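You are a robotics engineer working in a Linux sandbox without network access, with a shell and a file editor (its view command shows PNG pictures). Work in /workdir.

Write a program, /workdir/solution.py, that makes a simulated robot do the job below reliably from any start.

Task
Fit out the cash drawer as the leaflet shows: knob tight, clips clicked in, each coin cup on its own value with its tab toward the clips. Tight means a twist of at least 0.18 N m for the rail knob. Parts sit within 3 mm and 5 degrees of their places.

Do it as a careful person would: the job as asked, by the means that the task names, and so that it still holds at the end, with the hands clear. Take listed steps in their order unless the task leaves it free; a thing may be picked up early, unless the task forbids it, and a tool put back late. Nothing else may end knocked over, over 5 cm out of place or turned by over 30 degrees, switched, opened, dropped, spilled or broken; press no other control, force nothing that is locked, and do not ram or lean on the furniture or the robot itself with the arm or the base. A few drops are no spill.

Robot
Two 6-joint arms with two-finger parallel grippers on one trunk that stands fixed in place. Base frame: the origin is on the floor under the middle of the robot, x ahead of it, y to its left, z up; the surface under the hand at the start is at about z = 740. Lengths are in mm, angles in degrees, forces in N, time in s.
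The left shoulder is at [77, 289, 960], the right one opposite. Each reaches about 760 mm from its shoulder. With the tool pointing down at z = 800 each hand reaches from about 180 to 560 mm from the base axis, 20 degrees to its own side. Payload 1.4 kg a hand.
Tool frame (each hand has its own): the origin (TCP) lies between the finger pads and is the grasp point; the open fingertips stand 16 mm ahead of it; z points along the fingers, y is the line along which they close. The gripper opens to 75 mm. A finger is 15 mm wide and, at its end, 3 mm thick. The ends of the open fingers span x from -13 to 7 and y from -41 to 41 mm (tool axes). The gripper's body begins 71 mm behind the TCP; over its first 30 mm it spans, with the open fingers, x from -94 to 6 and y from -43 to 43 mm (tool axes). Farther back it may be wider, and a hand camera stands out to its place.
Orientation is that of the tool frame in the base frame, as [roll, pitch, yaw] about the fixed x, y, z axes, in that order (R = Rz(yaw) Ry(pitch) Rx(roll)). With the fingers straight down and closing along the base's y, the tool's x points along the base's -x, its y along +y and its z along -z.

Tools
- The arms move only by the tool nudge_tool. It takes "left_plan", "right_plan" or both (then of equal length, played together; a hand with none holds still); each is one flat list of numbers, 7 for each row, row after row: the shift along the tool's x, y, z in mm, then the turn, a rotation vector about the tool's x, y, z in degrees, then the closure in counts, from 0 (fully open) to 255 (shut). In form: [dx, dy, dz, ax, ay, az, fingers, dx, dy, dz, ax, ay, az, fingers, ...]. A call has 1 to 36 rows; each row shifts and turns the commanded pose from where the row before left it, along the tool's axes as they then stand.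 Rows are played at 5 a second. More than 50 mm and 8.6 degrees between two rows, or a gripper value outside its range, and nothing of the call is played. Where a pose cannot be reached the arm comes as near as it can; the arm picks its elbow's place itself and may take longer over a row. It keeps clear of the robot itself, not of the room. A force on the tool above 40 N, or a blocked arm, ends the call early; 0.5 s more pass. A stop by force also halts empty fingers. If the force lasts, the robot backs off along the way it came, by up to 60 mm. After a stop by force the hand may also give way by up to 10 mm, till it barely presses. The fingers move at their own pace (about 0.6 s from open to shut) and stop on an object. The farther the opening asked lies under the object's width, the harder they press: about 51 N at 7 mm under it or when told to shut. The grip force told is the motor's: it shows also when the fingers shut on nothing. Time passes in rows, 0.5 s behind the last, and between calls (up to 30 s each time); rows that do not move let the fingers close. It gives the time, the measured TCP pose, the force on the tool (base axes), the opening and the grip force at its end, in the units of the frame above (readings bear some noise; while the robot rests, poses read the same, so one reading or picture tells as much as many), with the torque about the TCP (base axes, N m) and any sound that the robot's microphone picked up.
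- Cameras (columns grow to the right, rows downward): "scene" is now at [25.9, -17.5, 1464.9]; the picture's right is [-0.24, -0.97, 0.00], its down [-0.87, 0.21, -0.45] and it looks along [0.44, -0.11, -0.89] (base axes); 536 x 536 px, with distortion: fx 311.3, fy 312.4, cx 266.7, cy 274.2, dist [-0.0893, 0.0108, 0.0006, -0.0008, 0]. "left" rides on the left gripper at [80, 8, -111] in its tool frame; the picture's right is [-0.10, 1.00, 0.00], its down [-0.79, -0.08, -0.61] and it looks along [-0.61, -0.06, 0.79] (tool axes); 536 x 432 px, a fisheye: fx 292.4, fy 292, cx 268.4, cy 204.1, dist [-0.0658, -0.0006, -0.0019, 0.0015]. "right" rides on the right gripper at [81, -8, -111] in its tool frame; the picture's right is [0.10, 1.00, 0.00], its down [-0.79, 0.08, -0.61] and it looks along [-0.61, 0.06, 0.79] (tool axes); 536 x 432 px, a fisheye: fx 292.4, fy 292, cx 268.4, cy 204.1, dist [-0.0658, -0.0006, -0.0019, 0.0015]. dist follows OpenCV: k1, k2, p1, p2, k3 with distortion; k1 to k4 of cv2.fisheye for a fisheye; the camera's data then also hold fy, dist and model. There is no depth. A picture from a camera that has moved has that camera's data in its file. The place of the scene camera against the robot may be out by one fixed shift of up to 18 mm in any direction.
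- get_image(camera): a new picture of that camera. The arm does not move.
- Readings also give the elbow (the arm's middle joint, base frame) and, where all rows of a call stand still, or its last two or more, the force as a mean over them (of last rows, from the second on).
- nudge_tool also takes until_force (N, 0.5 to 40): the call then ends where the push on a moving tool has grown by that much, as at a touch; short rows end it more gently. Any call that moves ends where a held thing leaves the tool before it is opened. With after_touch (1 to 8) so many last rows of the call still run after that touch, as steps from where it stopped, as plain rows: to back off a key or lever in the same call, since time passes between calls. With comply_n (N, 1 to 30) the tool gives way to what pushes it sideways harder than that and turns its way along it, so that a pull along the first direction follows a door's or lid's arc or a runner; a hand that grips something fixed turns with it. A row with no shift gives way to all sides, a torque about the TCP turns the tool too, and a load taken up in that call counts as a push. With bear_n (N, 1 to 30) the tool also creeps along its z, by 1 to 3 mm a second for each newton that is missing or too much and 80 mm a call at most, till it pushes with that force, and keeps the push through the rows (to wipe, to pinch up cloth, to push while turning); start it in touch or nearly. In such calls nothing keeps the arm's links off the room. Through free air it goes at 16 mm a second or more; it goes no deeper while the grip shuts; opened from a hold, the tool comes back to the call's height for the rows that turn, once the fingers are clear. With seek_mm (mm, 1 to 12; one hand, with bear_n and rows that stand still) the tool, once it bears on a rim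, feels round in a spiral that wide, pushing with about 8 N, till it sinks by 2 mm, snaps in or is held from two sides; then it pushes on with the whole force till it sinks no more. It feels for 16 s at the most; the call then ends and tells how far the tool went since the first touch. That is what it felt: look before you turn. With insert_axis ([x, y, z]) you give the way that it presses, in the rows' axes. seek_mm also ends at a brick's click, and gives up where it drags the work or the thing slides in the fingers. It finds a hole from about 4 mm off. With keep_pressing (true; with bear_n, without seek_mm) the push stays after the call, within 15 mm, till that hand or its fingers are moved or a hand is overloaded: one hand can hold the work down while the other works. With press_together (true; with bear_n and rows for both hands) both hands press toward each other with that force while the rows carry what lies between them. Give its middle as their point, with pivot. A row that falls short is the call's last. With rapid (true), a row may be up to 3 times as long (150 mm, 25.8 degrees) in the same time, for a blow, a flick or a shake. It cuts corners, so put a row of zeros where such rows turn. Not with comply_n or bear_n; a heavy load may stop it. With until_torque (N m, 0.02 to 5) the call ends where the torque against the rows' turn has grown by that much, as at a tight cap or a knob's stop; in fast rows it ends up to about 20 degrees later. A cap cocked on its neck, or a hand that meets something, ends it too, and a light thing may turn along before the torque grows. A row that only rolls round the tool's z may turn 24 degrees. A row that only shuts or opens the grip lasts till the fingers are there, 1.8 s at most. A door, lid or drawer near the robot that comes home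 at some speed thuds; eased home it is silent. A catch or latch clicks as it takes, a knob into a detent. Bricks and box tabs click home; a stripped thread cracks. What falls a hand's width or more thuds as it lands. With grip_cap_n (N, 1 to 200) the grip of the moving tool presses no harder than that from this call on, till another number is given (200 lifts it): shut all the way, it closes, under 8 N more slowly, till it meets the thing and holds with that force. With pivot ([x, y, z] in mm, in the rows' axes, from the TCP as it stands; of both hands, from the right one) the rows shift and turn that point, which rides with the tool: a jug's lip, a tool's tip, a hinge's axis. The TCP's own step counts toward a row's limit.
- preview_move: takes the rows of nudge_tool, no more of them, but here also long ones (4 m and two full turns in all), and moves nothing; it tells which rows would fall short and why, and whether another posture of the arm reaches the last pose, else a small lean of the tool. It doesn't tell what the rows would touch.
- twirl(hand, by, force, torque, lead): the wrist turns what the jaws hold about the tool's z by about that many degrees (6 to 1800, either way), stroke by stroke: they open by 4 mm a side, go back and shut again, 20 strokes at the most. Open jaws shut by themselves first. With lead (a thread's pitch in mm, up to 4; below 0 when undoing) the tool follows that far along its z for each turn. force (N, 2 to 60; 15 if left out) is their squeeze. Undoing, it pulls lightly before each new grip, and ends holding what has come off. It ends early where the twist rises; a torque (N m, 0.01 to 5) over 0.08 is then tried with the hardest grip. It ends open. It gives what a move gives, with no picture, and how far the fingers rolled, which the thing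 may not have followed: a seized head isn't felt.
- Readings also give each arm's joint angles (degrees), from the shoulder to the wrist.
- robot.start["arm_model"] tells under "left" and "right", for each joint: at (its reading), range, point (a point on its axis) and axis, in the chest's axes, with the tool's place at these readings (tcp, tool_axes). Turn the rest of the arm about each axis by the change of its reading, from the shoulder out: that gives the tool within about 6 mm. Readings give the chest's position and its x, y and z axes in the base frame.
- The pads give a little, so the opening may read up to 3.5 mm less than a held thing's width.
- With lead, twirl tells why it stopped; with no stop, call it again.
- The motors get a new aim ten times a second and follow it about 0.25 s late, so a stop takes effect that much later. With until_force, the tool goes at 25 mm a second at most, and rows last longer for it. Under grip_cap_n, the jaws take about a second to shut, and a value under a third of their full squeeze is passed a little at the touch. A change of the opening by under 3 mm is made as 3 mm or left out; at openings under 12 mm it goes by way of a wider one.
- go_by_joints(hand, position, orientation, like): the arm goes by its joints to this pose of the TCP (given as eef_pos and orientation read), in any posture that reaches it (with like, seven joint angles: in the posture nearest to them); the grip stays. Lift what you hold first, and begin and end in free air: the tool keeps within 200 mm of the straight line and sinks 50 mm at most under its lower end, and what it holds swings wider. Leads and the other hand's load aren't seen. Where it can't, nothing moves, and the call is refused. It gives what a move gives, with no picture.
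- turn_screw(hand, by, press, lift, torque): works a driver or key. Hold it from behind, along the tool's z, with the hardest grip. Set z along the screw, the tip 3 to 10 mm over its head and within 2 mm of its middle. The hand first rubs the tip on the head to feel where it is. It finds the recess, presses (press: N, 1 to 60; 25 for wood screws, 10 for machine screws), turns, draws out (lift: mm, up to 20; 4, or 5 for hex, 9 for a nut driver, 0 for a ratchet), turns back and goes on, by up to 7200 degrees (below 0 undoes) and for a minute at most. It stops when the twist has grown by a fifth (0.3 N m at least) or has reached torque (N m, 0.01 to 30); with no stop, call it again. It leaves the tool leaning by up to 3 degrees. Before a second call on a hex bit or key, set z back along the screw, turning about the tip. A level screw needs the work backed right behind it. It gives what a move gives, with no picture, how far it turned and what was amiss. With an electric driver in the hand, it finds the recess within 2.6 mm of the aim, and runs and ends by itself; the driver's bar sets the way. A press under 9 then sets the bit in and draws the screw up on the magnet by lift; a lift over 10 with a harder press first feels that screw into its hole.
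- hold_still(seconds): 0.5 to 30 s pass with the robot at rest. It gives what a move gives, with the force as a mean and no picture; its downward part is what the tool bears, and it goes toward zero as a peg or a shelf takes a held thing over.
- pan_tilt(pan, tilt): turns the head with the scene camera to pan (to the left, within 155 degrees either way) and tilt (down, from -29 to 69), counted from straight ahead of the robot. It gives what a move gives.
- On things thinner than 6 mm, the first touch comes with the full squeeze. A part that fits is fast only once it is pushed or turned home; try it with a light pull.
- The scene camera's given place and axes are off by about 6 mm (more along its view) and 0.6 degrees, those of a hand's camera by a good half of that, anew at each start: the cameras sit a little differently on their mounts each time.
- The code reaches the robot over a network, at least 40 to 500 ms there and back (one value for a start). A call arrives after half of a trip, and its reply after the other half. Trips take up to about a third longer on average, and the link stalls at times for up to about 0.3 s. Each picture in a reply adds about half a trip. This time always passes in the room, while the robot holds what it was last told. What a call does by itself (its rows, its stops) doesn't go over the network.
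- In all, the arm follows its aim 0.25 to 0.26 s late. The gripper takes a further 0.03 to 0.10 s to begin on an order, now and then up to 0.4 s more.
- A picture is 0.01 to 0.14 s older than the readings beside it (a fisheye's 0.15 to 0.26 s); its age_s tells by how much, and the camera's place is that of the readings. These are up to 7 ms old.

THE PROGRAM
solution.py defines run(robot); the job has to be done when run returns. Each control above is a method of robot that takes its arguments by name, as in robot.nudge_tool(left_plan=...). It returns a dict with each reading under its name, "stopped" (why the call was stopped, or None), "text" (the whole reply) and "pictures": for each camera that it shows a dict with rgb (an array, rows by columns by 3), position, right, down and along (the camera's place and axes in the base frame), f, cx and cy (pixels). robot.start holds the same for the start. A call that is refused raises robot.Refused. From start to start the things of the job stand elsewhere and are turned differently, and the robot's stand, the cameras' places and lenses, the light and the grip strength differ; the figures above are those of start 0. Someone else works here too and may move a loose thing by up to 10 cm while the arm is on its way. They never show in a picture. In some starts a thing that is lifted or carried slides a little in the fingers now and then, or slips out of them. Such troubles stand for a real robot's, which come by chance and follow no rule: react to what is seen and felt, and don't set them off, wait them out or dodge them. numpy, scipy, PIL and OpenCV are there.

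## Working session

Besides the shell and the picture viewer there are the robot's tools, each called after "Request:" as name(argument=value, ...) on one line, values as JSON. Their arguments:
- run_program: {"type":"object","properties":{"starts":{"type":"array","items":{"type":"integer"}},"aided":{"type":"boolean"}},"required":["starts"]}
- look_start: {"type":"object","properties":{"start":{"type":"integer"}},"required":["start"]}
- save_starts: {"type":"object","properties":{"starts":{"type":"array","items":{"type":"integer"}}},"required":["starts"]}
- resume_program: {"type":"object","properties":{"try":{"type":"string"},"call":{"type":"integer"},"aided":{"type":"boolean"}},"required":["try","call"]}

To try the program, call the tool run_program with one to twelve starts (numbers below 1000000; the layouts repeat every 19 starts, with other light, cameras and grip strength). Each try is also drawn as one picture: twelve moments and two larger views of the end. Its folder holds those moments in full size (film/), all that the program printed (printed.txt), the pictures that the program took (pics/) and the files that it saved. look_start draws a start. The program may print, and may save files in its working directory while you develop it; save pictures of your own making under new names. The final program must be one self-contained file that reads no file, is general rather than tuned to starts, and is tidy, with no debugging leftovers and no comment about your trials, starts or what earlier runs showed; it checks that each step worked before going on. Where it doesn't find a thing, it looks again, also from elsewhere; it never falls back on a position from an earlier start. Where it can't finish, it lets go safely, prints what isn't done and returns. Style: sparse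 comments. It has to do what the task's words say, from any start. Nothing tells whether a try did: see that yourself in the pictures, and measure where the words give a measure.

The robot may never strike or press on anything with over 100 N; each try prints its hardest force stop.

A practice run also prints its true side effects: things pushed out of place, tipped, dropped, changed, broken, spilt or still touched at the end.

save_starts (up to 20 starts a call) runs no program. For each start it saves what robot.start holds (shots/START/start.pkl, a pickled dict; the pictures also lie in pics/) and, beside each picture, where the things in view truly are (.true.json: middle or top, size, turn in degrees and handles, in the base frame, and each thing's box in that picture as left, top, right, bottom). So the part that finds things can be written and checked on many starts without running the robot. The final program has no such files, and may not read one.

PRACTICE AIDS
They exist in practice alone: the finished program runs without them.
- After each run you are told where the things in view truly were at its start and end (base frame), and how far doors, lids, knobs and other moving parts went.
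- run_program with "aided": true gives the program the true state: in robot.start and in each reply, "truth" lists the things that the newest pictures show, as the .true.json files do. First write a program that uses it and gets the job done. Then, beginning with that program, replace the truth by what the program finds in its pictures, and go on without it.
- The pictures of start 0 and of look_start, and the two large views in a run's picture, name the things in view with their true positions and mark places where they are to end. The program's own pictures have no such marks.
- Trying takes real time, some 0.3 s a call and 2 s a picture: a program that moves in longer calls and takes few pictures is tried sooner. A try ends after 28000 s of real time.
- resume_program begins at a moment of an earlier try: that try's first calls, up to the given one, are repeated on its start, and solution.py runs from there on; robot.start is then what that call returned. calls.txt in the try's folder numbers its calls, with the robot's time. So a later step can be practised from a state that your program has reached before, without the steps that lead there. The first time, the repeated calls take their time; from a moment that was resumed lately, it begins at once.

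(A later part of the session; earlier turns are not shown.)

```bash
cd /workdir; cat dev/m0.py dev/m1.py dev/p0.py
```

```text
# The station's frame lies on the mat under the drawer, with x toward the clips and y to the left.
TABLE, FLOOR, LEDGE, RAIL_TOP, RAIL_X, STUD_TOP = -14.0, 4.3, 43.3, 53.3, 114.5, 63.1
MAT = (-162.5, 162.5, -427.5, 427.5)
COLUMNS = (112.5, 37.5, -37.5, -112.5)
HOLDER_SOCKETS = (212, 256, 300, 344)
CUP_ROWS = ((-52.3, ("white", "grey", "red", "blue")), (-103.4, ("orange", "green", "yellow", "purple")))


def circle(x, y, z, r):
    return [(x + r * math.cos(a), y + r * math.sin(a), z) for a in np.arange(12) * math.pi / 6]


def square(x, y, z, r):
    return [(x - r, y - r, z), (x + r, y - r, z), (x + r, y + r, z), (x - r, y + r, z)]


def make_board():
    m = Model().box(-230, 480, -720, 720, -40, TABLE, "table", False)
    m.box(*MAT, -1, 0, "mat").box(*MAT, TABLE, -1, "wood", False)
    for s in (1, -1):
        m.box(-10.7, 10.7, s * 154.6, s * 162.6, 0, 7.3, "wood")
        for x, out in ((-136.3, -1), (132.7, 1)):
            m.box(x, x + 8 * out, s * 132.8, s * 162.6, 0, 7.3, "wood")
            m.box(x, x - 21.8 * out, s * 154.6, s * 162.6, 0, 7.3, "wood")
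        m.box(s * 70, s * 80, 382, 418, 0, 8, "wood")
        for y in (215, 255, 295):
            for x in (-129.7, -39.5):
                m.box(x - 5.7, x + 5.7, y + s * 2.5, y + s * 8.8, 0, 10.5, "wood")
    m.box(-144.3, -136.3, -10.7, 10.7, 0, 7.3, "wood").box(123.5, 147.5, 196, 360, 0, 47, "wood")
    for y in HOLDER_SOCKETS:
        m.outline(square(135.5, y, 47, 5.9), Z, "hole")
    return m.done()


def make_drawer():
    m = Model().box(-128, 131.9, -153.8, 153.8, 0, FLOOR, "drawer").box(-135.5, -128, -153.4, 153.4, 0, 45.1, "front")
    m.box(-27.7, -25.1, -150.1, 150.1, FLOOR, 37.3, "drawer").box(104.2, 131.9, -150.1, 150.1, FLOOR, LEDGE, "drawer")
    m.box(-78.9, -76.9, -150.1, 150.1, FLOOR, 11.1, "drawer")
    for s in (1, -1):
        m.box(-128, 131.9, s * 150.1, s * 153.8, FLOOR, LEDGE, "drawer")
        for y0, y1 in ((2.7, 72.3), (77.7, 150.1)):
            m.box(-25.1, -19, s * y0, s * y1, FLOOR, 37.3, "drawer").box(98.2, 104.2, s * y0, s * y1, FLOOR, LEDGE, "drawer")
        m.rod((RAIL_X, s * 141, LEDGE), (RAIL_X, s * 141, 51.8), 2.3, "steel")
    for y in (-75, 0, 75):
        m.box(-128, -27.7, y - 1, y + 1, FLOOR, 11.1, "drawer")
    m.rod((RAIL_X, 0, LEDGE), (RAIL_X, 0, STUD_TOP), 3, "steel")
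    for row, x in zip(LABELS, (0.3, -52.2, -103.3)):
        for text, y in zip(row, COLUMNS):
            write(m, text, x, y, FLOOR, {3: 15.4, 4: 13.1}.get(len(text), 18.45), "print")
    return m.done()


def make_rail():
    m = Model().box(-149.6, 149.6, -13.9, 13.9, 0, 10, "steel")
    for x in COLUMNS:
        m.outline(square(x, 0, 10, 5.2), Z, "hole").outline(square(x, 0, 0, 5.2)[::-1], -Z, "hole")
    for x in (-140.9, 0, 140.9):
        m.outline(circle(x, 0, 10, 3.4), Z, "hole").outline(circle(x, 0, 0, 3.4)[::-1], -Z, "hole")
    return m.done()


def make_knob():
    m = Model().rod((0, 0, 0), (0, 0, 12.3), 7.8, "knob", 16).rod((0, 0, 12.3), (0, 0, 25.8), 13, "knob", 20)
    return m.outline(circle(0, 0, 25.8, 3), Z, "hole").outline(circle(0, 0, 0, 3)[::-1], -Z, "hole").done()


def make_clip():
    m = Model().box(-10.6, 10.6, -8.45, 8.45, 0.6, 17.4, "clip").box(-4.85, 4.85, -4.85, 4.85, -8, 0.6, "clip")
    for y in (6, -6):
        m.rod((-10.6, y, 10.3), (-26.1, y, 10.3), 0.95, "steel", 8).rod((-26.1, y, 10.3), (-78.3, y, -40), 0.95, "steel", 8)
    return m.rod((-78.3, -10.4, -40), (-78.3, 10.4, -40), 4.95, "clip").done()


def make_cup(paint):
    def ring(inset, r, z):
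        return [(sx * (23.05 - inset - r) + r * math.cos(a), sy * (35.2 - inset - r) + r * math.sin(a), z)
                for k, (sx, sy) in enumerate(((1, 1), (-1, 1), (-1, -1), (1, -1)))
                for a in np.radians(90 * k + np.array([0, 45, 90]))]

    m = Model().loft(ring(3.5, 1.4, 0), ring(3.3, 1.4, 4), paint)
    lower, upper = (ring(1, 3, 0), ring(3.5, 1.4, 0)), (ring(0, 3, 29.5), ring(2.5, 1.4, 29.5))
    for k in range(12):
        m.loft(*([outer[k - 1], outer[k], inner[k], inner[k - 1]] for outer, inner in (lower, upper)), paint)
    return m.box(19.6, 23.15, -15.8, 15.8, 29.5, 51.5, paint).done()


def make_leaflet():
    foot = np.array([(0, -210, 0), (0, 210, 0), (3, 210, 0), (3, -210, 0)], float)
    return Model().loft(foot, foot + (142, 0, 266), "paper").done(10)


FINGER = ((16, -6.5, 5.05, 3.9), (-14, -28.5, 7.55, 7.4), (-52.5, -47.5, 10.75, 19.9), (-62, -58, 11.55, 22))


@functools.cache
def make_hand(gap):
    m = Model()
    for s in (1, -1):
        cuts = [[(x, s * (gap / 2 + y), z) for x, y in ((x0, 0.9), (x1, 0.9), (x1, t), (x0, t))] for z, x0, x1, t in FINGER]
        for lower, upper in zip(cuts, cuts[1:]):
            m.loft(lower, upper, "hand")
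    m.box(-94, 14, -gap / 2 - 26, gap / 2 + 26, -80, -57, "hand", False).box(-94, 8, -54, 54, -105, -70, "hand", False)
    return m.box(-80, -8, -36, 36, -230, -100, "hand", False).done()


def make_finger(side):
    m = Model()
    cuts = [[(x, side * y, z) for x, y in ((x0, 0), (x1, 0), (x1, t), (x0, t))] for z, x0, x1, t in FINGER]
    for lower, upper in zip(cuts, cuts[1:]):
        m.loft(lower, upper, "hand")
    return m.done()


def make_palm():
    """Body, camera and wrist, with some room to spare."""
    m = Model().box(-98, 16, -50, 50, -105, -62, "hand").box(0, 85, -24, 24, -140, -100, "hand")
    m.rod((88, -32, -122), (88, 32, -122), 29, "hand", 8)
    return m.rod((-44, 0, -100), (-44, 0, -215), 56, "hand", 8).done(8)


FINGERS, PALM = (make_finger(1), make_finger(-1)), make_palm()


def hand_at(W, gap):
    return [(FINGERS[0], shifted(W, W[:3, 1] * gap / 2)), (FINGERS[1], shifted(W, -W[:3, 1] * gap / 2)), (PALM, W)]


BOARD, DRAWER, LEAFLET = make_board(), make_drawer(), make_leaflet()
HERE = np.eye(4)


class Part:
    """A kind of loose part: its model, the solids that show its colour, and the ways it can lie."""

    def __init__(self, kind, model, paint, rests, turns, hulls=None, mass=None):
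        self.kind, self.model, self.paint, self.rests, self.turns = kind, model, paint, rests, turns
        hulls = hulls or [corners for _, corners, its in model.solids if its == PAINT[paint]]
        self.hulls = sorted(hulls, key=lambda corners: -np.ptp(corners, axis=0).prod())
        self.anchor = (self.hulls[0].min(0) + self.hulls[0].max(0)) / 2
        self.mass = self.anchor if mass is None else np.array(mass, float)


def cup_part(paint):
    model = make_cup(paint)
    body = np.vstack([corners for _, corners, _ in model.solids[1:-1]])
    rests = [np.eye(3), ry(90), ry(-90), rx(90), rx(-90), ry(-153)]
    return Part("cup", model, paint, rests, 360, [np.unique(body, axis=0), model.solids[-1][1]])


DIVIDER = Part("divider", Model().box(-64, 64, -1.95, 1.95, 0, 39, "divider").done(), "divider", [np.eye(3), rx(90)], 180)
RAIL = Part("rail", make_rail(), "steel", [np.eye(3), rx(90)], 180)
KNOB = Part("knob", make_knob(), "knob", [np.eye(3), rx(180), rx(90), rx(70)], 360, mass=(0, 0, 16))
CLIP = Part("clip", make_clip(), "clip", [rx(90.7), rx(-90.7), ry(24), rx(180)], 360, mass=(-25, 0, -5))
CUPS = {paint: cup_part(paint) for _, paints in CUP_ROWS for paint in paints}
HOMES = {DIVIDER: [pose((-85, y, 0)) for y in (215, 255, 295)], RAIL: [pose((0, 400, 8))],
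         CLIP: [pose((135.4, y, 47.7), ry(-2.1)) for y in HOLDER_SOCKETS]}


class Thing:
    """One loose part: where it is believed to be, whether a hand's camera has seen it there, whether it is fitted."""

    def __init__(self, part, name, T=None):
        self.part, self.name, self.T = part, name, T
        self.sure = self.done = False

    @property
    def body(self):
        return self.part.model, self.T

    @property
    def centre(self):
        return apply(self.T, self.part.model.middle)


def plan_view(view, T, z, xs, ys):
    """The picture as it lies on the plane z of the frame T."""
    grid = np.stack(np.meshgrid(xs, ys, indexing="ij") + (np.full((len(xs), len(ys)), z),), -1)
    uv = view.project(apply(T, grid)).astype(np.float32)
    return cv2.remap(view.smooth, uv, None, cv2.INTER_LINEAR, borderMode=cv2.BORDER_REPLICATE)


def find_station(view, height):
    """Fit of the board and the drawer to a picture of the scene camera; height is the mat's, roughly."""
    def features(rgb):
        logs = np.log(np.asarray(rgb, np.float32) + 8)
        return np.stack([np.clip(logs[..., 2] - logs[..., 0], -0.8, 0.6), 0.6 * logs[..., 1]], -1)

    xs, ys = np.arange(-200, 201, 8.0), np.arange(-470, 471, 8.0)
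    x, y = np.meshgrid(xs, ys, indexing="ij")
    paint = np.where((np.abs(x) < MAT[1]) & (y > MAT[2]) & (y < MAT[3]), PAINT["mat"], PAINT["table"])
    paint[(np.abs(x) < 133) & (np.abs(y) < 154)] = PAINT["drawer"]
    pattern, found = features(COLOURS[paint]), []
    for yaw in range(-40, 41, 5):
        T = pose((430, 0, height), rz(yaw))
        picture = features(plan_view(view, T, 0, np.arange(-480, 481, 8.0), np.arange(-790, 791, 8.0)))
        _, score, _, (column, row) = cv2.minMaxLoc(cv2.matchTemplate(picture, pattern, cv2.TM_CCOEFF_NORMED))
        found.append((score, T @ pose((8 * row - 280, 8 * column - 320, 0))))
    fits = []
    for _, T in sorted(found, key=lambda f: -f[0])[:2]:
        for root in (spread((9, 9, 14), (0.7, 0.7, 2.5)), spread((4, 4, 8), 0.6)):
            fit = Fit([(view, [])], [(BOARD, T), (DRAWER, T)], T[:3, 3], root)
            T = fit.T
        fits.append(fit)
    return max(fits, key=lambda f: f.support)


def pixel_grid(view, step):
    return np.stack(np.meshgrid(np.arange(0.0, view.width, step), np.arange(0.0, view.height, step)), -1)


def balance(view, bodies, gain):
    """Gives the view colour-true pictures by the mat's known colour; gain serves if the mat is hardly seen."""
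    uv = pixel_grid(view, 9).reshape(-1, 2)
    uv = uv[view.inside(uv, 8)]
    soft = cv2.GaussianBlur(view.smooth, (0, 0), 0.8)
    on_mat = uv[cast(bodies, view.T[:3, 3], view.rays(uv))[1] == PAINT["mat"]].astype(int)
    colours = soft[on_mat[:, 1], on_mat[:, 0]] + 1
    if len(colours) > 50:
        usual = np.median(colours / colours[:, 1:2], 0)
        colours = colours[np.abs(np.log(colours / colours[:, 1:2] / usual)).max(1) < 0.07]
    if len(colours) > 40:
        gain = COLOURS[PAINT["mat"]] / np.median(colours / colours[:, 1:2], 0) / np.percentile(colours[:, 1], 65)
    logs = np.log(soft * gain.astype(np.float32) + 10)
    red, blue = logs[..., 0] - logs[..., 1], logs[..., 2] - logs[..., 1]
    view.hue, view.chroma = np.degrees(np.arctan2(blue, red)), np.hypot(red, blue)
    view.light = logs[..., 1] - math.log(COLOURS[PAINT["mat"], 1] + 10)
    return gain


# Hue, its tolerance and the least chroma, in the plane of log(red / green) and log(blue / green).
HUES = {"red": (2, 24, 0.32), "knob": (2, 24, 0.32), "purple": (68, 26, 0.3), "blue": (128, 22, 0.38),
        "clip": (130, 22, 0.36), "green": (-147, 35, 0.25), "yellow": (-84, 12, 0.42), "orange": (-44, 15, 0.5)}
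SHADES = {"white": (-0.25, 2.0), "grey": (-1.2, 0.15), "divider": (-0.7, 0.8), "steel": (-0.8, 2.0)}


def likeness(view, paint):
    """From -1 to 1 for each pixel: how much it looks like that paint."""
    if paint in HUES:
        hue, width, least = HUES[paint]
        like = np.minimum((width - np.abs(wrap(view.hue - hue))) / 5, (view.chroma - least) / 0.08)
    else:
        low, high = SHADES[paint]
        along = view.chroma * np.cos(np.radians(view.hue - 130))
        like = np.minimum(np.minimum((0.115 - along) / 0.04, (0.22 - view.chroma) / 0.06),
                          np.minimum(view.light - low, high - view.light) / 0.15)
    return np.clip(like, -1, 1).astype(np.float32)


def find_leaflet(view, others):
    def rim(out):
        side = [(t, s * (210 + out)) for t in np.linspace(0.1, 0.9, 6) for s in (1, -1)]
        foot = [(-out / 300, y) for y in np.linspace(-190, 190, 12)]
        return np.array([(142 * t, y, 266 * t) for t, y in side + foot])

    like, found = likeness(view, "white"), []
    places = np.stack(np.meshgrid(np.arange(170, 400, 6.0), np.arange(-240, 241, 10.0), TABLE), -1).reshape(-1, 1, 3)
    for yaw in range(-24, 25, 3):
        uv = view.project(places + np.vstack([rim(-10), rim(10)]) @ rz(yaw).T).astype(np.float32)
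        scores = cv2.remap(like, uv, None, cv2.INTER_LINEAR) @ np.repeat((1, -1), 24) / 48
        found.append((scores.max(), pose(places[scores.argmax(), 0], rz(yaw))))
    score, T = max(found, key=lambda f: f[0])
    if score > 0.3:
        return Fit([(view, others)], [(LEAFLET, T)], T[:3, 3], spread((4, 5, 0.01), (0.01, 2, 1.5))).T


class Relief:
    """Heights of what loose parts can lie on."""

    def __init__(self, bodies):
        self.heights = np.full((350, 750), TABLE, np.float32)
        solids = [apply(T, corners) for model, T in bodies for _, corners, _ in model.solids]
        for corners in sorted(solids, key=lambda c: c[:, 2].max()):
            hull = cv2.convexHull(np.round((corners[:, 1::-1] + (750, 300)) * 8).astype(np.int32))
            cv2.fillConvexPoly(self.heights, hull, float(corners[:, 2].max()), shift=4)
        self.heights = np.minimum(self.heights, cv2.erode(self.heights, np.ones((2, 2))) + 40)
        self.feet = cv2.erode(self.heights, np.ones((5, 5)))

    def at(self, P, lenient=False):
        """Lenient: points that stick in a step's side count as beside it."""
        cell = np.clip(np.round((P[..., :2] + (300, 750)) / 2).astype(int), 0, (349, 749))
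        heights, feet = (z[cell[..., 0], cell[..., 1]] for z in (self.heights, self.feet))
        return np.where(lenient & (heights - P[..., 2] > 5), feet, heights)

    def settle(self, part, T, eye):
        """The pose in which the part comes to rest from T, kept on the line of sight."""
        for _ in range(5):
            P, mass = apply(T, part.model.points), apply(T, part.mass)
            lifts = np.c_[np.ones(len(P)), P[:, 1] - mass[1], mass[0] - P[:, 0]]
            up, *tilt = linprog(X, -lifts, P[:, 2] - self.at(P, True), bounds=[(None, None)] + [(-0.12, 0.12)] * 2).x
            sight = unit(mass - eye)
            T = twist(np.r_[sight * up / min(sight[2], -0.3), np.degrees(tilt), 0], mass) @ T
            if abs(up) < 0.3 and np.abs(tilt).max() < 0.01:
                break
        return T

    def on_ray(self, part, R, origin, ray):
        """Poses, turned by R with the anchor on the ray, that stand on the ground or on what juts from it."""
        points = (part.model.points[::max(1, len(part.model.points) // 120)] - part.anchor) @ R.T
        low = ((part.model.corners - part.anchor) @ R.T)[:, 2].min()
        levels = np.array([TABLE, 0.0, FLOOR, 11.0, 37.3, LEDGE, RAIL_TOP])
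        places = origin + ray * (levels[:, None] - low - origin[2]) / min(ray[2], -0.05)
        sunk = self.at(places[:, None] + points) - (places[:, None] + points)[..., 2]
        stands = (sunk.max(1) > -2) & ((sunk > 3).mean(1) < np.where(levels < 1, 0.3, 0.12))
        return [pose(p - R @ part.anchor, R) for p in places[stands]]


def silhouette(view, part, T, corner, scale, shape):
    mask = np.zeros(shape, np.uint8)
    for hull in part.hulls:
        uv = (view.project(apply(T, hull)) - corner) * scale
        cv2.fillConvexPoly(mask, cv2.convexHull(np.round(np.clip(uv, -3000, 3000) * 16).astype(np.int32)), 1, shift=4)
    return mask


def appearance(view, part, T, others):
    """How well the part's colour fills its outline, how ill its shading suits its faces, and the share in sight."""
    uv = view.project(apply(T, np.vstack(part.hulls)))
    corner, size = uv.min(0), np.minimum(np.ptp(uv, axis=0), 900)
    scale = min(1.0, 60 / size.max())
    corner, shape = np.round(corner - 6 / scale), tuple((size[::-1] * scale + 12).astype(int))
    inner = silhouette(view, part, T, corner, scale, shape)
    outer = cv2.dilate(inner, np.ones((7, 7))) - cv2.dilate(inner, np.ones((3, 3)))
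    rows, columns = np.nonzero(inner + outer)
    uv, own = np.round(np.c_[columns, rows] / scale + corner), inner[rows, columns] > 0
    eye, rays = view.T[:3, 3], view.rays(uv)
    depth, paint, _ = cast(others, eye, rays)
    its, its_paint, normal = cast([(part.model, T)], eye, rays)
    around = ~own
    own &= its_paint == PAINT[part.paint]
    seen = own & view.inside(uv) & (depth > its - 4)
    around &= view.inside(uv) & (paint != PAINT["hand"]) & ~akin(paint, part.paint)
    if seen.sum() < 8:
        return 0.0, 1.0, 0.0
    at = np.clip(uv[:, 1], 0, view.height - 1).astype(int), np.clip(uv[:, 0], 0, view.width - 1).astype(int)
    like = likeness(view, part.paint)[at] / 2 + 0.5
    local = apply(inv(T), eye + rays[seen] * its[seen, None])
    hollow = (part.kind == "cup") & (np.abs(local[:, 0]) < 21) & (np.abs(local[:, 1]) < 33.2) & (local[:, 2] > 3)
    n = normal[seen]
    causes = np.c_[n[:, 2], -1.0 * hollow * (local[:, 2] < 29), n[:, :2], -n[:, :2], np.ones(len(n)), -np.ones(len(n))]
    light = np.log(view.smooth[at][seen].max(1) + 10)
    blotchy = np.abs(causes @ nnls(causes, light, maxiter=500)[0] - light).mean()
    return float(like[seen].mean() - like[around].sum() / max(outer.sum(), 1)), float(blotchy), seen.sum() / own.sum()


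def akin(paints, paint):
    for family in (("red", "knob"), ("blue", "clip"), ("white", "grey", "divider", "steel", "front", "paper", "drawer", "hand")):
        if paint in family:
            return np.isin(paints, [PAINT[name] for name in family])
    return paints == PAINT[paint]


class Sighting:
    """A part fitted to a view from a guess of its pose."""

    def __init__(self, view, part, T, others, root, pivot=None):
        pivot = apply(T, part.model.middle) if pivot is None else pivot
        self.fit = Fit([(view, others)], [(part.model, T)], pivot, root, True, 2, 3.0)
        self.part, self.T = part, self.fit.T
        self.colour, self.blotchy, self.share = appearance(view, part, self.T, others)
        self.score = (self.fit.support + 0.7 * self.colour - self.blotchy * (0.5 if part is CLIP else 1)) / 1.4
        self.score *= min(1.0, self.fit.seen / 25) * min(1.0, 0.75 + self.share / 2)


def track(view, part, T, others):
    """The part's free fit near T, repeated while it gets better."""
    best = Sighting(view, part, T, others, spread(2, 2.5))
    for _ in range(3):
        again = Sighting(view, part, best.T, others, spread(2, 2.5)) if best.score < 0.8 else best
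        if again.score < best.score + 0.015:
            break
        best = again
    return best


def grounded(view, sighting, others, relief):
    """The sighting brought to rest on what lies under it; it counts less if the picture doesn't agree with that."""
    part, T = sighting.part, sighting.T
    for home in HOMES.get(part, ()):
        if max(difference(part, T, home)) < 7:
            home = home if T[:3, 0] @ home[:3, 0] > 0 else home @ pose(R=rz(180))
            return Sighting(view, part, home, others, spread((1.5, 1, 0.3), (0.7, 0.5, 1)))
    rest = relief.settle(part, T, view.T[:3, 3])
    if max(difference(part, T, rest)) < 28:
        rested = Sighting(view, part, rest, others, spread((1.5, 1.5, 0.5), (0.7, 0.7, 2)))
        if rested.score > sighting.score - 0.06:
            return rested
    sighting.score -= 0.06 + min(0.1, difference(part, T, rest)[0] / 100)
    return sighting


def blobs(view, part, others, near=None, within=1e4):
    """Middles of the patches of the part's colour that known things don't account for, largest first."""
    like = likeness(view, part.paint)
    grid = pixel_grid(view, 3)
    rays = view.rays(grid.reshape(-1, 2))
    eye = view.T[:3, 3]
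    depth, paint, _ = cast(others, eye, rays)
    hit = eye + rays * depth[:, None]
    astray = (depth > 2000) | (hit[:, 0] > 340) | (np.abs(hit[:, 1]) > 640) | ~view.inside(grid.reshape(-1, 2))
    astray |= np.isin(paint, (PAINT["hand"], PAINT["paper"]))
    known = akin(paint, part.paint) & ((paint != PAINT["drawer"]) | (part.paint != "white"))

    def spread_out(mask, by):
        mask = cv2.resize(mask.reshape(grid.shape[:2]).astype(np.uint8), None, fx=3, fy=3, interpolation=cv2.INTER_NEAREST)
        return cv2.dilate(np.roll(mask, (-1, -1), (0, 1)), np.ones((by, by)))[:view.height, :view.width] > 0

    like[spread_out(astray | known, 5 if view.fisheye else 3)] = 0
    high = spread_out(hit[:, 2] > 22, 1)
    like[high] = np.maximum(like[high], 0)
    mask = (like > 0.2).astype(np.uint8)
    if part.paint in SHADES:
        mask = cv2.morphologyEx(mask, cv2.MORPH_OPEN, np.ones((5, 5) if view.fisheye else (3, 3)))
    mask = cv2.morphologyEx(mask, cv2.MORPH_CLOSE, np.ones((3, 3)))
    _, _, stats, middles = cv2.connectedComponentsWithStats(mask)
    face = np.prod(np.sort(np.ptp(part.hulls[0], axis=0))[1:])
    found = []
    for area, uv in zip(stats[1:, 4], middles[1:]):
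        spot = view.at_height(uv, 12.0)
        share = area * (np.linalg.norm(spot - eye) / view.f[0]) ** 2 / face
        if share > 0.15 and area > 5 and (near is None or np.linalg.norm(spot[:2] - near[:2]) < within):
            found.append((abs(math.log(share / 1.5)), uv))
    return like, [uv for _, uv in sorted(found, key=lambda f: f[0])]


def guesses(view, part, like, uv, relief, turns):
    """Poses near the pixel uv whose outline best covers the part's colour, best first."""
    eye, ray = view.T[:3, 3], view.rays(uv)
    size = np.linalg.norm(part.model.corners - part.anchor, axis=1).max()
    per_mm = view.f[0] / np.linalg.norm(view.at_height(uv, 25.0) - eye) * 1.15
    scale = min(1.0, (55 if part.kind == "clip" else 36) / (size * per_mm))
    half = int(size * per_mm * scale) + 2
    slip = int(np.ptp(part.hulls[0], axis=0).max() * 0.4 * per_mm * scale) + 1
    origin = uv * scale - half - slip
    patch = cv2.warpAffine(cv2.GaussianBlur(like, (0, 0), 0.4 / scale), np.array([[scale, 0, -origin[0]], [0, scale, -origin[1]]]), (2 * (half + slip) + 1,) * 2)
    found = []
    for R in turns:
        for T in relief.on_ray(part, R, eye, ray):
            mask = silhouette(view, part, T, uv - half / scale, scale, (2 * half + 1,) * 2).astype(np.float32)
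            _, score, _, at = cv2.minMaxLoc(cv2.matchTemplate(patch, mask, cv2.TM_CCORR))
            anchor = apply(T, part.anchor)
            found.append((score, shifted(T, view.at_height(uv + (np.array(at) - slip) / scale, anchor[2]) - anchor)))
    return sorted(found, key=lambda f: -f[0])


def difference(part, A, B):
    """Distance and angle between two poses of a part, leaving out the turns that change nothing."""
    apart = float(np.linalg.norm(apply(A, part.model.middle) - apply(B, part.model.middle)))
    if part.kind == "knob":
        return apart, math.degrees(math.acos(np.clip(A[:3, 2] @ B[:3, 2], -1, 1)))
    if part.turns == 180:
        return apart, math.degrees(math.acos(min(1.0, np.abs((A[:3, :2] * B[:3, :2]).sum(0)).min())))
    return apart, gap_between(A, B)[1]


def lying_poses(view, part, like, uv, relief, thorough):
    """Likely poses of a part seen at the pixel uv, each with a bonus for being usual."""
    spot, leans = view.at_height(uv, 12.0), [np.eye(3)]
    yaws = np.arange(0, part.turns, {"knob": 30, "cup": 15}.get(part.kind, 7.5))
    for axis, edge, out in ((0, MAT[1], Y), (0, MAT[0], -Y), (1, MAT[2], X), (1, MAT[3], -X)):
        if part.kind == "cup" and abs(spot[axis] - edge) < 50:
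            leans.append(rot(out * 19))
    if thorough:
        leans += [rot(rz(a) @ X * b) for a in range(0, 360, 60) for b in (20, 40)]
    lists = []
    for rest in part.rests:
        turns = yaws[:1] if part.kind == "knob" and abs(rest[2, 2]) > 0.9 else yaws
        lists.append(guesses(view, part, like, uv, relief, [lean @ rz(yaw) @ rest for lean in leans for yaw in turns]))
    most = max([ranked[0][0] for ranked in lists if ranked], default=0)
    for index, ranked in enumerate(lists):
        usual, tried = index == 0 and part.kind != "clip", []
        for fill, T in ranked[:40]:
            room = len(tried) < (4 if usual or thorough else 2)
            if room and fill > (0.7 if usual else 0.85) * most and all(max(difference(part, T, U)) > 14 for U in tried):
                tried.append(T)
                yield T, 0.05 * usual


def spanning_poses(view, head, rollers, relief):
    """Poses of a clip with its head at one pixel and its roller at one of some others."""
    def places(uv, up):
        spots = [view.at_height(uv, level + up) for level in (TABLE, 0.0, FLOOR, 11.0, LEDGE, RAIL_TOP)]
        return [p for p in spots if any(abs(relief.at(p + 7 * e) + up - p[2]) < 2 for e in (X, -X, Y, -Y))]

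    def frame(axis, beside):
        across = unit(np.cross(beside, axis))
        return np.c_[axis, across, np.cross(axis, across)]

    span = CLIP.hulls[1].mean(0) - CLIP.anchor
    pairs = [(abs(np.linalg.norm(b - a) - np.linalg.norm(span)), k, a, b)
             for k, roller in enumerate(rollers) for a in places(head, 12.0) for b in places(roller, 8.0)]
    tried = set()
    for wrong, k, a, b in sorted(pairs, key=lambda p: p[0]):
        if wrong < 14 and k not in tried and len(tried) < 2:
            tried.add(k)
            for roll in range(0, 360, 30):
                R = frame(unit(b - a), Z) @ rx(roll) @ frame(unit(span), Y).T
                yield pose((a + b) / 2 - R @ (CLIP.anchor + span / 2), R), 0.0


def detect(view, part, others, relief, near=None, within=1e4, thorough=False):
    """Sightings of the part in a view, one for each patch of its colour, best first."""
    like, spots = blobs(view, part, others, near, within)
    found = []
    for uv in spots[:6 if part.kind == "clip" else 3]:
        pixel = view.f[0] / np.linalg.norm(view.at_height(uv, 12.0) - view.T[:3, 3])
        taken = [view.project(apply(s.T, hull.mean(0))) for s in found if s.score > 0.6 for hull in part.hulls]
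        if any(np.linalg.norm(at - uv) < 10 * pixel for at in taken):
            continue
        sources = [lying_poses(view, part, like, uv, relief, thorough)]
        if part is CLIP:
            sources.insert(0, spanning_poses(view, uv, spots, relief))
        best = []
        for source in sources:
            if not best or best[0].score < 0.72:
                root = spread((2.5, 2.5, 3), (3.5, 3.5, 5))
                tried = [(Sighting(view, part, T, others, root), bonus) for T, bonus in source]
                tried = [s for s, _ in sorted(tried, key=lambda t: -t[0].score - t[1])]
                tried = [s for k, s in enumerate(tried[:4]) if s.score > tried[0].score - 0.1
                         and all(max(difference(part, s.T, before.T)) > 6 for before in tried[:k])]
                best += [grounded(view, track(view, part, s.T, others), others, relief) for s in tried]
                best.sort(key=lambda s: -s.score - 0.04 * (part.kind == "cup" and s.T[2, 2] > 0.8))
        found += best[:1]
    return sorted(found, key=lambda s: -s.score)
```

```bash
cd /workdir; cat dev/g0.py dev/a1.py
```

```text
def pinches(kind):
    """Where two fingers can take a part: point, closing axis, width, depths of the tips past the point, cost."""
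    if kind == "divider":
        yield from (((x, 0, 19.5), Y, 3.9, (3, -7), abs(x) / 40) for x in (0, 25, -25, 50, -50))
        yield from (((x, 0, 19.5), Z, 39, (0.9,), 1.0) for x in (0, 48, -48))
    elif kind == "rail":
        yield from (((x, 0, 5), Y, 27.8, (3.5, 1.7, 0), abs(x) / 25) for x in range(-90, 91, 15))
    elif kind == "knob":
        yield from (((0, 0, 19.5), rz(a) @ X, 26, (6, 3), 0.0) for a in range(0, 180, 15))
        yield from (((0, 0, 4.5), rz(a) @ X, 15.6, (3.5,), 0.7) for a in range(0, 180, 30))
        yield (0, 0, 12.9), Z, 25.8, (4,), 1.0
    elif kind == "clip":
        yield (0, 0, 9), Y, 16.9, (6, 3.5, 1), 0.0
        yield from (((-78.3, 0, -40), ry(a) @ X, 9.9, (7, 3), 1.0) for a in range(0, 180, 15))
        yield (-78.3, 0, -40), Y, 20.8, (3,), 1.6
        yield (0, 0, 4.7), Z, 25.4, (4,), 1.2
        yield from (((-26.1 - 52.2 * t, 0, 10.3 - 50.3 * t), unit((-50.3, 0, 52.2)), 1.9, (7.4,), 2.2) for t in (0.4, 0.7))
    else:
        yield from (((21.4, y, 43), X, 3.5, (8, 4), abs(y) / 30) for y in (0, 7, -7))
        yield (21.4, 0, 42), Y, 31.6, (7, 3), 0.5
        yield from (((x, y, 22), Y, 2.5, (6, 1), 0.5) for x in (0, 7, -7) for y in (33.7, -33.7))
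        yield from (((-21.6, y, 22), X, 2.5, (6, 1), 0.5) for y in (0, 16, -16))
        yield from (((0, y, 17), X, 45.6, (5,), 0.6) for y in (0, 24, -24))
        yield (0, 0, 17), Y, 69.9, (5,), 2.0


class Grasps:
    """Poses of the hand in a part's frame: each pinch, from every side and both ways round."""

    def __init__(self, kind):
        rows = []
        for point, axis, width, depths, cost in pinches(kind):
            first = unit(np.cross(axis, Y if abs(axis[1]) < 0.9 else X))
            for angle in np.arange(0, 360, 7.5):
                z = rot(axis * angle) @ first
                for y in (axis, -axis):
                    R = np.c_[np.cross(y, z), y, z]
                    rows += [(pose(point + z * (depth - 16), R), width, cost + 0.3 * k) for k, depth in enumerate(depths)]
        self.G, self.width, self.cost = map(np.array, zip(*rows))


grasps_of = functools.cache(Grasps)


class Hold:
    """One grasp at one pose of the part, with the opening and the way by which the fingers come and go."""

    def __init__(self, arm, index, T, W, gap, way, cost):
        self.arm, self.index, self.T, self.W, self.gap, self.way, self.cost = arm, index, T, W, gap, way, cost


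def strain(arm, W, press=0.0, steepest=62.0, rise=30.0):
    """Cost of hand poses for an arm that also has to rise from them and press below them; inf if it can't."""
    cost = np.full(W.shape[:-2], np.inf)
    tilt = np.degrees(np.arccos(np.clip(-W[..., 2, 2], -1, 1)))
    fit = tilt < steepest
    joints = [arm.posture.joints(shifted(W[fit], Z * up)) for up in (0, -press, rise)]
    least = np.min([slack(q) for q in joints], 0)
    cost[fit] = np.where(least > 2.5, (tilt[fit] / steepest) ** 2 * 1.5 + 1.5 * np.maximum(0, 1 - least / 12)
                         + np.abs(joints[0][:, 5]) / 300, np.inf)
    return cost


def room(model, T, W, width, others):
    """Cost, opening and way for fingers that are to reach W beside these bodies, or None."""
    own = [(model, T)]
    if clearance(hand_at(W, width + 1.6), own, 1) < 0.1 or clearance(hand_at(W, width), others, 1) < 0.6:
        return None
    plumb = Z - W[:3, 1] * W[2, 1]
    ways = [unit(plumb), -W[:3, 2]] if plumb @ -W[:3, 2] > 0.3 else [-W[:3, 2]]
    found = []
    for spare in (16, 9):
        gap = min(75.0, max(width + spare, 13.0))
        free = clearance(hand_at(W, gap), others, 5)
        for way in ways if free > 0.6 else ():
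            least = 5.0
            for back in (0, 7, 16, 28, 45):
                hand = hand_at(shifted(W, way * back), gap)
                least = clearance(hand, own + others if back else own, least)
                if least < 1.2:
                    break
            else:
                found.append((0.12 * (5 - free) + 0.3 * (5 - least) + 0.02 * (16 - spare), gap, way))
                break
        if found and found[0][0] < 0.3:
            break
    return min(found, key=lambda f: f[0], default=None)


class Planner:
    """Finds how a thing gets from where it lies to one of some goal poses."""

    def __init__(self, arms, thing, others, shunned=()):
        self.arms, self.thing, self.others, self.part = arms, thing, others, thing.part
        self.rise = {"divider": 50, "knob": 20, "clip": 20}.get(thing.part.kind, 30)
        self.grasps, self.rooms = grasps_of(thing.part.kind), {}
        self.base = self.grasps.cost.copy()
        for W in shunned:
            here = thing.T @ self.grasps.G
            near = np.linalg.norm(here[:, :3, 3] - W[:3, 3], axis=1) < 12
            self.base += 1.5 * (near & (np.einsum("nij,ij->n", here[:, :3, :3], W[:3, :3]) > 2.7))

    def strains(self, poses, press=0.0, among=slice(None)):
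        """By arm, grasp and pose."""
        W = np.array(poses)[None] @ self.grasps.G[among][:, None]
        return np.array([strain(arm, W, press, rise=self.rise) for arm in self.arms])

    def hold(self, a, index, T, cost):
        key = index, T.tobytes()
        if key not in self.rooms:
            self.rooms[key] = room(self.part.model, T, T @ self.grasps.G[index], self.grasps.width[index], self.others)
        if self.rooms[key]:
            extra, gap, way = self.rooms[key]
            return Hold(self.arms[a], index, T, T @ self.grasps.G[index], gap, way, cost + extra)

    def carry(self, start, goals, press=0.0, fees=0.0, among=None, patience=250):
        """The best pair of holds by which one arm takes the thing from start to a goal, or None."""
        among = np.arange(len(self.base)) if among is None else among
        first = self.strains([start], 0, among) + self.base[among, None]
        usable = np.isfinite(first).any((0, 2))
        among, first = among[usable], first[:, usable]
        if not len(among):
            return None
        last = self.strains(goals, press, among) + fees
        total, best, known = first + last, None, len(self.rooms)
        for flat in np.argsort(total, axis=None)[:20000]:
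            a, g, k = np.unravel_index(flat, total.shape)
            if total[a, g, k] >= (best[0].cost + best[1].cost - 0.1 if best else np.inf):
                break
            if len(self.rooms) - known > patience * (1 if best else 6):
                break
            take = self.hold(a, among[g], start, first[a, g, 0])
            put = take and self.hold(a, among[g], goals[k], last[a, g, k])
            if put and (not best or take.cost + put.cost < best[0].cost + best[1].cost):
                best = take, put
        return best

    def holds(self, poses, press=0.0, most=150):
        """Holds that work at any of these poses, cheapest first; one for each arm and grasp."""
        costs = self.strains(poses, press) + self.base[:, None]
        found, known = {}, len(self.rooms)
        for flat in np.argsort(costs, axis=None):
            a, g, k = np.unravel_index(flat, costs.shape)
            if np.isinf(costs[a, g, k]) or len(found) >= most or len(self.rooms) - known > 1500:
                break
            if (a, g) not in found and (hold := self.hold(a, g, poses[k], costs[a, g, k])):
                found[a, g] = hold
        return sorted(found.values(), key=lambda h: h.cost)

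    def by_way_of(self, stops, fees, takes, puts):
        """The first leg of the best way that sets the thing down at one of the stops and takes it up anew."""
        legs = []
        for holds in (takes, puts):
            arms = [self.arms.index(h.arm) for h in holds]
            costs = self.strains(stops, 3, np.array([h.index for h in holds]))[arms, np.arange(len(holds))]
            legs.append((holds, arms, costs, costs + np.array([h.cost for h in holds])[:, None]))
        hope, best, known = legs[0][3].min(0) + legs[1][3].min(0) + fees, (np.inf, None), len(self.rooms)
        for k in np.argsort(hope):
            if hope[k] >= best[0] - 0.2 or len(self.rooms) - known > (300 if best[1] else 1500):
                break
            pairs = []
            for holds, arms, costs, totals in legs:
                order = [i for i in np.argsort(totals[:, k])[:12] if np.isfinite(totals[i, k])]
                tried = ((holds[i], self.hold(arms[i], holds[i].index, stops[k], costs[i, k])) for i in order)
                pairs.append(next((pair for pair in tried if pair[1]), None))
            if all(pairs) and (cost := sum(h.cost for pair in pairs for h in pair) + fees[k]) < best[0]:
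                best = cost, pairs[0]
        return best[1]

    def meeting(self, take, put, middle):
        """Cost and pose of the thing at which one hand can pass it to the other."""
        giver, taker = self.grasps.G[take.index], self.grasps.G[put.index]
        left, right = (giver, taker) if take.arm.side > 0 else (taker, giver)
        across = unit(right[:3, 2] - left[:3, 2])
        ahead = left[:3, 2] + right[:3, 2]
        ahead = unit(ahead if np.linalg.norm(ahead) > 0.05 else left[:3, 0])
        frame = pose((giver[:3, 3] + taker[:3, 3]) / 2, np.c_[ahead, across, np.cross(ahead, across)])
        turns = [rz(yaw) @ rx(roll) @ ry(dip) for dip in range(0, 360, 15) for yaw in (0, 20, -20) for roll in (0, 20, -20)]
        poses = np.array([pose(middle + (x, 0, 0), R) for R in turns for x in (0, 50, -50)]) @ inv(frame)
        costs = 0
        for arm, G in ((take.arm, giver), (put.arm, taker)):
            costs = costs + np.maximum(*(strain(arm, poses @ G @ pose((0, 0, -back)), 0, 110) for back in (0, 45)))
        for k in np.argsort(costs)[:6]:
            hands = [body for G in (giver, taker) for body in hand_at(poses[k] @ G @ pose((0, 0, -20)), 40)]
            if np.isfinite(costs[k]) and clearance(hands + [(self.part.model, poses[k])], self.others, 25) >= 25:
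                return costs[k], poses[k]
        return np.inf, None

    def pass_on(self, takes, puts, middle):
        """The best holds for taking the thing with one hand and putting it with the other, and where they meet."""
        pairs = []
        for take in takes:
            for put in puts:
                angle = math.degrees(math.acos(np.clip(self.grasps.G[take.index, :3, 2] @ self.grasps.G[put.index, :3, 2], -1, 1)))
                if take.arm is not put.arm and angle > 55:
                    pairs.append((take.cost + put.cost + (abs(angle - 100) / 60) ** 2, take, put))
        best, met = (np.inf, None), 0
        for hope, take, put in sorted(pairs, key=lambda p: p[0])[:2500]:
            if hope >= best[0] - 1.0 or met > (25 if best[1] else 150):
                break
            (giver, width), (taker, its_width) = ((self.grasps.G[h.index], self.grasps.width[h.index]) for h in (take, put))
            tips = np.inf
            for first, second in ((0, 0), (0, 15), (15, 0), (0, 40), (40, 0)):
                one = hand_at(giver @ pose((0, 0, -first)), width + 12 * (second == 0))
                two = hand_at(taker @ pose((0, 0, -second)), its_width + 16 * (first == 0))
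                tips = min(tips, clearance(one, two, 30) if clearance(one[2:], two[2:], 20) >= 20 else -1)
                if tips < 3 or clearance(one[:2] + two[:2], [(self.part.model, HERE)], 1) < -1:
                    break
            else:
                met += 1
                cost, M = self.meeting(take, put, middle)
                if (cost := hope + cost + 0.05 * (30 - tips)) < best[0]:
                    best = cost, (take, put, M)
        return best[1]


class Trouble(Exception):
    """A step did not work out."""


def lowest(bodies):
    return min(apply(T, model.corners)[:, 2].min() for model, T in bodies)


def in_axes(R, root):
    return np.kron(np.eye(2), R) @ root


class Arm:
    """One arm with its camera. Poses named W are the hand's true ones, in the station's frame."""

    def __init__(self, cell, name):
        self.cell, self.name, self.side = cell, name, 1 if name == "left" else -1
        self.read(cell.robot.start)
        self.mount = self.stated_mount = inv(self.reading) @ View(cell.robot.start["pictures"][name]).T
        self.mount_root = in_axes(self.mount[:3, :3], spread((3, 3, 7), 0.4))
        self.rest = inverse(self.side, pose((300, 520 * self.side, 930), hand_down(30 * self.side)))
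        self.aim, self.trim, self.closure, self.gain = self.reading, np.zeros(6), 0.0, np.ones(3)
        self.posture = self.held = self.grip = self.width = None

    def read(self, reply):
        R = Rotation.from_euler("xyz", reply[self.name + "_orientation"], degrees=True).as_matrix()
        self.reading = pose(reply[self.name + "_eef_pos"], R)
        self.q, self.gap = inverse(self.side, self.reading), reply[self.name + "_finger_gap"]
        self.force, self.torque = np.array(reply[self.name + "_force"]), np.array(reply[self.name + "_torque"])

    @property
    def W(self):
        return self.posture.true(self.q)

    def bodies(self, W, gap=None):
        held = [(self.held.part.model, W @ self.grip)] if self.held else []
        return hand_at(W, self.gap if gap is None else gap) + held

    def order(self, W):
        """The pose to command for the hand to be at W."""
        q = self.posture.joints(twist(self.trim, W[:3, 3]) @ W)
        if slack(q) < 0:
            raise Trouble("out of reach")
        return forward(self.side, q)

    def play(self, poses, gaps=None, pace=45.0, swing=8.4, **options):
        """Plays commanded poses, each with an opening or None. Tells why the arm stopped early, if it did."""
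        rows, last = [], self.aim
        for T, gap in zip(poses, gaps or [None] * len(poses)):
            if gap is not None:
                self.closure = float(np.clip(255 - gap * 255 / 75, 0, 255))
            far, turn = gap_between(last, T)
            count = max(1, math.ceil(far / pace), math.ceil(turn / swing))
            rows += [(blend(last, T, (i + 1) / count), self.closure) for i in range(count)]
            last = T
        for first in range(0, len(rows), 36):
            plan, last = [], self.aim
            for T, closure in rows[first:first + 36]:
                step, last = inv(last) @ T, T
                plan += [*map(float, step[:3, 3]), *map(float, rotvec(step[:3, :3])), closure]
            reply = self.cell.call("nudge_tool", **{self.name + "_plan": plan}, **options)
            self.aim = self.reading if reply["stopped"] else last
            if reply["stopped"]:
                log("STOP", self.name, reply["stopped"])  #D
                return reply["stopped"]

    def glide(self, W, gap=None, pace=25.0, **options):
        return self.play([self.order(W)], [gap], pace, **options)

    def miss(self, W):
        here = self.W
        return np.r_[W[:3, 3] - here[:3, 3], rotvec(W[:3, :3] @ here[:3, :3].T)]

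    def correct(self, W):
        """Lets later commands make up for what the hand now lacks of W."""
        self.trim = np.clip(self.trim + self.miss(W) * np.repeat((1, 0.7), 3), *np.outer((-1, 1), np.repeat((7, 2), 3)))

    def above(self, W, way, far):
        """The pose that far from W along the way, drawn toward the shoulder if it is out of reach."""
        inward = unit((apply(self.posture.base, self.posture.foot) - W[:3, 3]) * (1, 1, 0))
        poses = (shifted(W, way * far + inward * far * pull) for pull in (0, 0.1, 0.2, 0.35, 0.6, 1, -0.3, -0.6))
        return next((U for U in poses if slack(self.posture.joints(U)) > 1), W)

    def raised(self, W, height):
        up = max(0.0, height - lowest(self.bodies(W)))
        return [self.above(W, Z, min(up, 30)), self.above(W, Z, up)]

    def arc(self, A, B):
        """Hand poses from A to B with the joints turning evenly."""
        first, last = self.posture.joints(A), self.posture.joints(B)
        count = max(1, math.ceil(np.abs(last - first).max() / 7.5))
        while True:
            path = [self.posture.true(first + (last - first) * i / count) for i in range(count + 1)]
            if all(far < 44 and turn < 8.2 for far, turn in map(gap_between, path, path[1:])):
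                return path[1:]
            count += 1

    def routes(self, A, B):
        """Ways from A to B as rise, passage and descent, plain ones first."""
        far, turn = gap_between(A, B)
        if far < 130 and turn < 35:
            yield [], [blend(A, B, t) for t in np.linspace(0, 1, int(far / 20 + turn / 6) + 2)[1:]], []
        for height in (92, 140, 200):
            rise, descent = self.raised(A, height), self.raised(B, height)[::-1]
            yield rise, self.arc(rise[-1], descent[0]), descent[1:] + [B]
            middle = (self.posture.joints(rise[-1]) + self.posture.joints(descent[0])) / 2
            middle[1:5] = 20, 85, 60, 0
            middle = self.posture.true(middle)
            yield rise, self.arc(rise[-1], middle) + self.arc(middle, descent[0]), descent[1:] + [B]

    def travel(self, W, gap=None):
        """Goes to W by a way that is clear of all that is known."""
        self.trim, start = np.zeros(6), self.W
        if slack(self.posture.joints(W)) < 0.5:
            raise Trouble("out of reach")
        if slack(self.q) < 0.5:
            start = self.posture.true(np.clip(np.nan_to_num(self.q, nan=30), LOW + (1, 1, 26, 1, 1, 1), HIGH - 1))
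        others, wide = self.cell.obstacles(self), max(self.gap, gap or 0)

        def free(U):
            return clearance(self.bodies(U, wide), others, 14)

        for rise, passage, descent in self.routes(start, W):
            need = min(12, free(rise[-1] if rise else start) - 1, free(passage[-1]) - 1)
            if all(slack(self.posture.joints(U)) > 0.3 for U in rise + passage + descent) and all(
                    free(U) >= max(need, 3 if rise else 1) for U in passage):
                path = rise + (passage if rise else passage[-1:]) + descent
                path = [U for U, before in zip(path, [start] + path) if max(gap_between(U, before)) > 0.3] or [W]
                stopped = self.play([self.order(U) for U in path], [None] * min(len(rise), len(path) - 1) + [gap] * len(path))
                if not stopped and np.linalg.norm(self.miss(W)[:3]) > 8:
                    self.aim = self.reading
                    stopped = self.glide(W)
                if stopped or np.linalg.norm(self.miss(W)[:3]) > 8:
                    raise Trouble(stopped or "the arm fell short")
                return
        raise Trouble("no free way")

    @property
    def parked(self):
        return np.abs(self.q - self.rest).max() < 5

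    def park(self):
        if not self.parked:
            self.travel(self.posture.true(self.rest))

    def close(self, thing, G, width):
        """Grips the thing, which the pads then centre and square."""
        self.play([self.aim], [0], grip_cap_n=200 if thing.part.kind != "cup" else 25 if width < 10 else 12)
        log("closed", self.gap, width)  #D
        if not max(0.7, width - 4.5) < self.gap < width + 3:
            thing.sure = False
            raise Trouble("the fingers missed it")
        pads = inv(self.W) @ thing.T @ G
        square = twist(np.r_[0, -pads[1, 3], 0, np.degrees(np.cross(pads[:3, 1], Y))], pads[:3, 3])
        self.held, self.grip, self.width = thing, square @ pads @ inv(G), self.gap

    def check_hold(self):
        if self.gap < max(0.6, 0.6 * self.width - 1):
            self.held.T, self.held.sure, self.held = self.W @ self.grip, False, None
            raise Trouble("it slipped out")

    def picture(self):
        time.sleep(0.25)
        view = View(self.cell.call("get_image", camera=self.name)["pictures"][self.name])
        self.reading = view.T @ inv(self.stated_mount)
        self.q = inverse(self.side, self.reading)
        return view

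    def calibrate(self):
        """Finds how the camera sits on the hand from the fingers in a picture."""
        view = self.picture()
        view.T = self.mount
        fit = Fit([(view, [(BOARD, inv(self.W))])], [(make_hand(round(self.gap, 1)), HERE)], self.mount[:3, 3], self.mount_root, spacing=3)
        log("mount", self.name, self.mount_root @ fit.z, fit.support, fit.seen)  #D
        if fit.support > 0.35:
            z, information = fit.tempered(40)
            self.mount = inv(twist(self.mount_root @ z, self.mount[:3, 3])) @ self.mount
            self.mount_root = self.mount_root @ np.linalg.cholesky(np.linalg.inv(information))
        return fit.support > 0.35

    def look(self, marks=None):
        """A picture, with the camera placed by the fixed things in it."""
        view, cell = self.picture(), self.cell
        marks = marks or cell.fixed[:2]
        for again in (False, True):
            W = self.posture.foresee(self.q)
            view.T = W @ self.mount
            others = [body for body in cell.seen(None, self) if all(body[0] is not model for model, _ in marks)]
            vague = np.linalg.norm(self.posture.root[:3]) > 6
            fit = Fit([(view, others)], marks, W[:3, 3], self.posture.root, starts=6 if vague else 3)
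            view.placed = fit.seen > (120 if vague else 20) and fit.support > (0.42 if vague else 0.3)
            log("look", self.name, W[:3, 3], "fix", self.posture.root @ fit.z, "sup %.2f" % fit.support, fit.seen, view.placed)  #D
            if view.placed:
                z, information = fit.tempered(30)
                self.posture.learn(-z, information)
            if view.placed or again or fit.seen < 150:
                break
            self.posture.doubt(5, 0.7)
        view.T = self.W @ self.mount
        if self.held:
            self.held.T = self.W @ self.grip
        self.gain = balance(view, cell.seen(None, self), self.gain)
        return view
```

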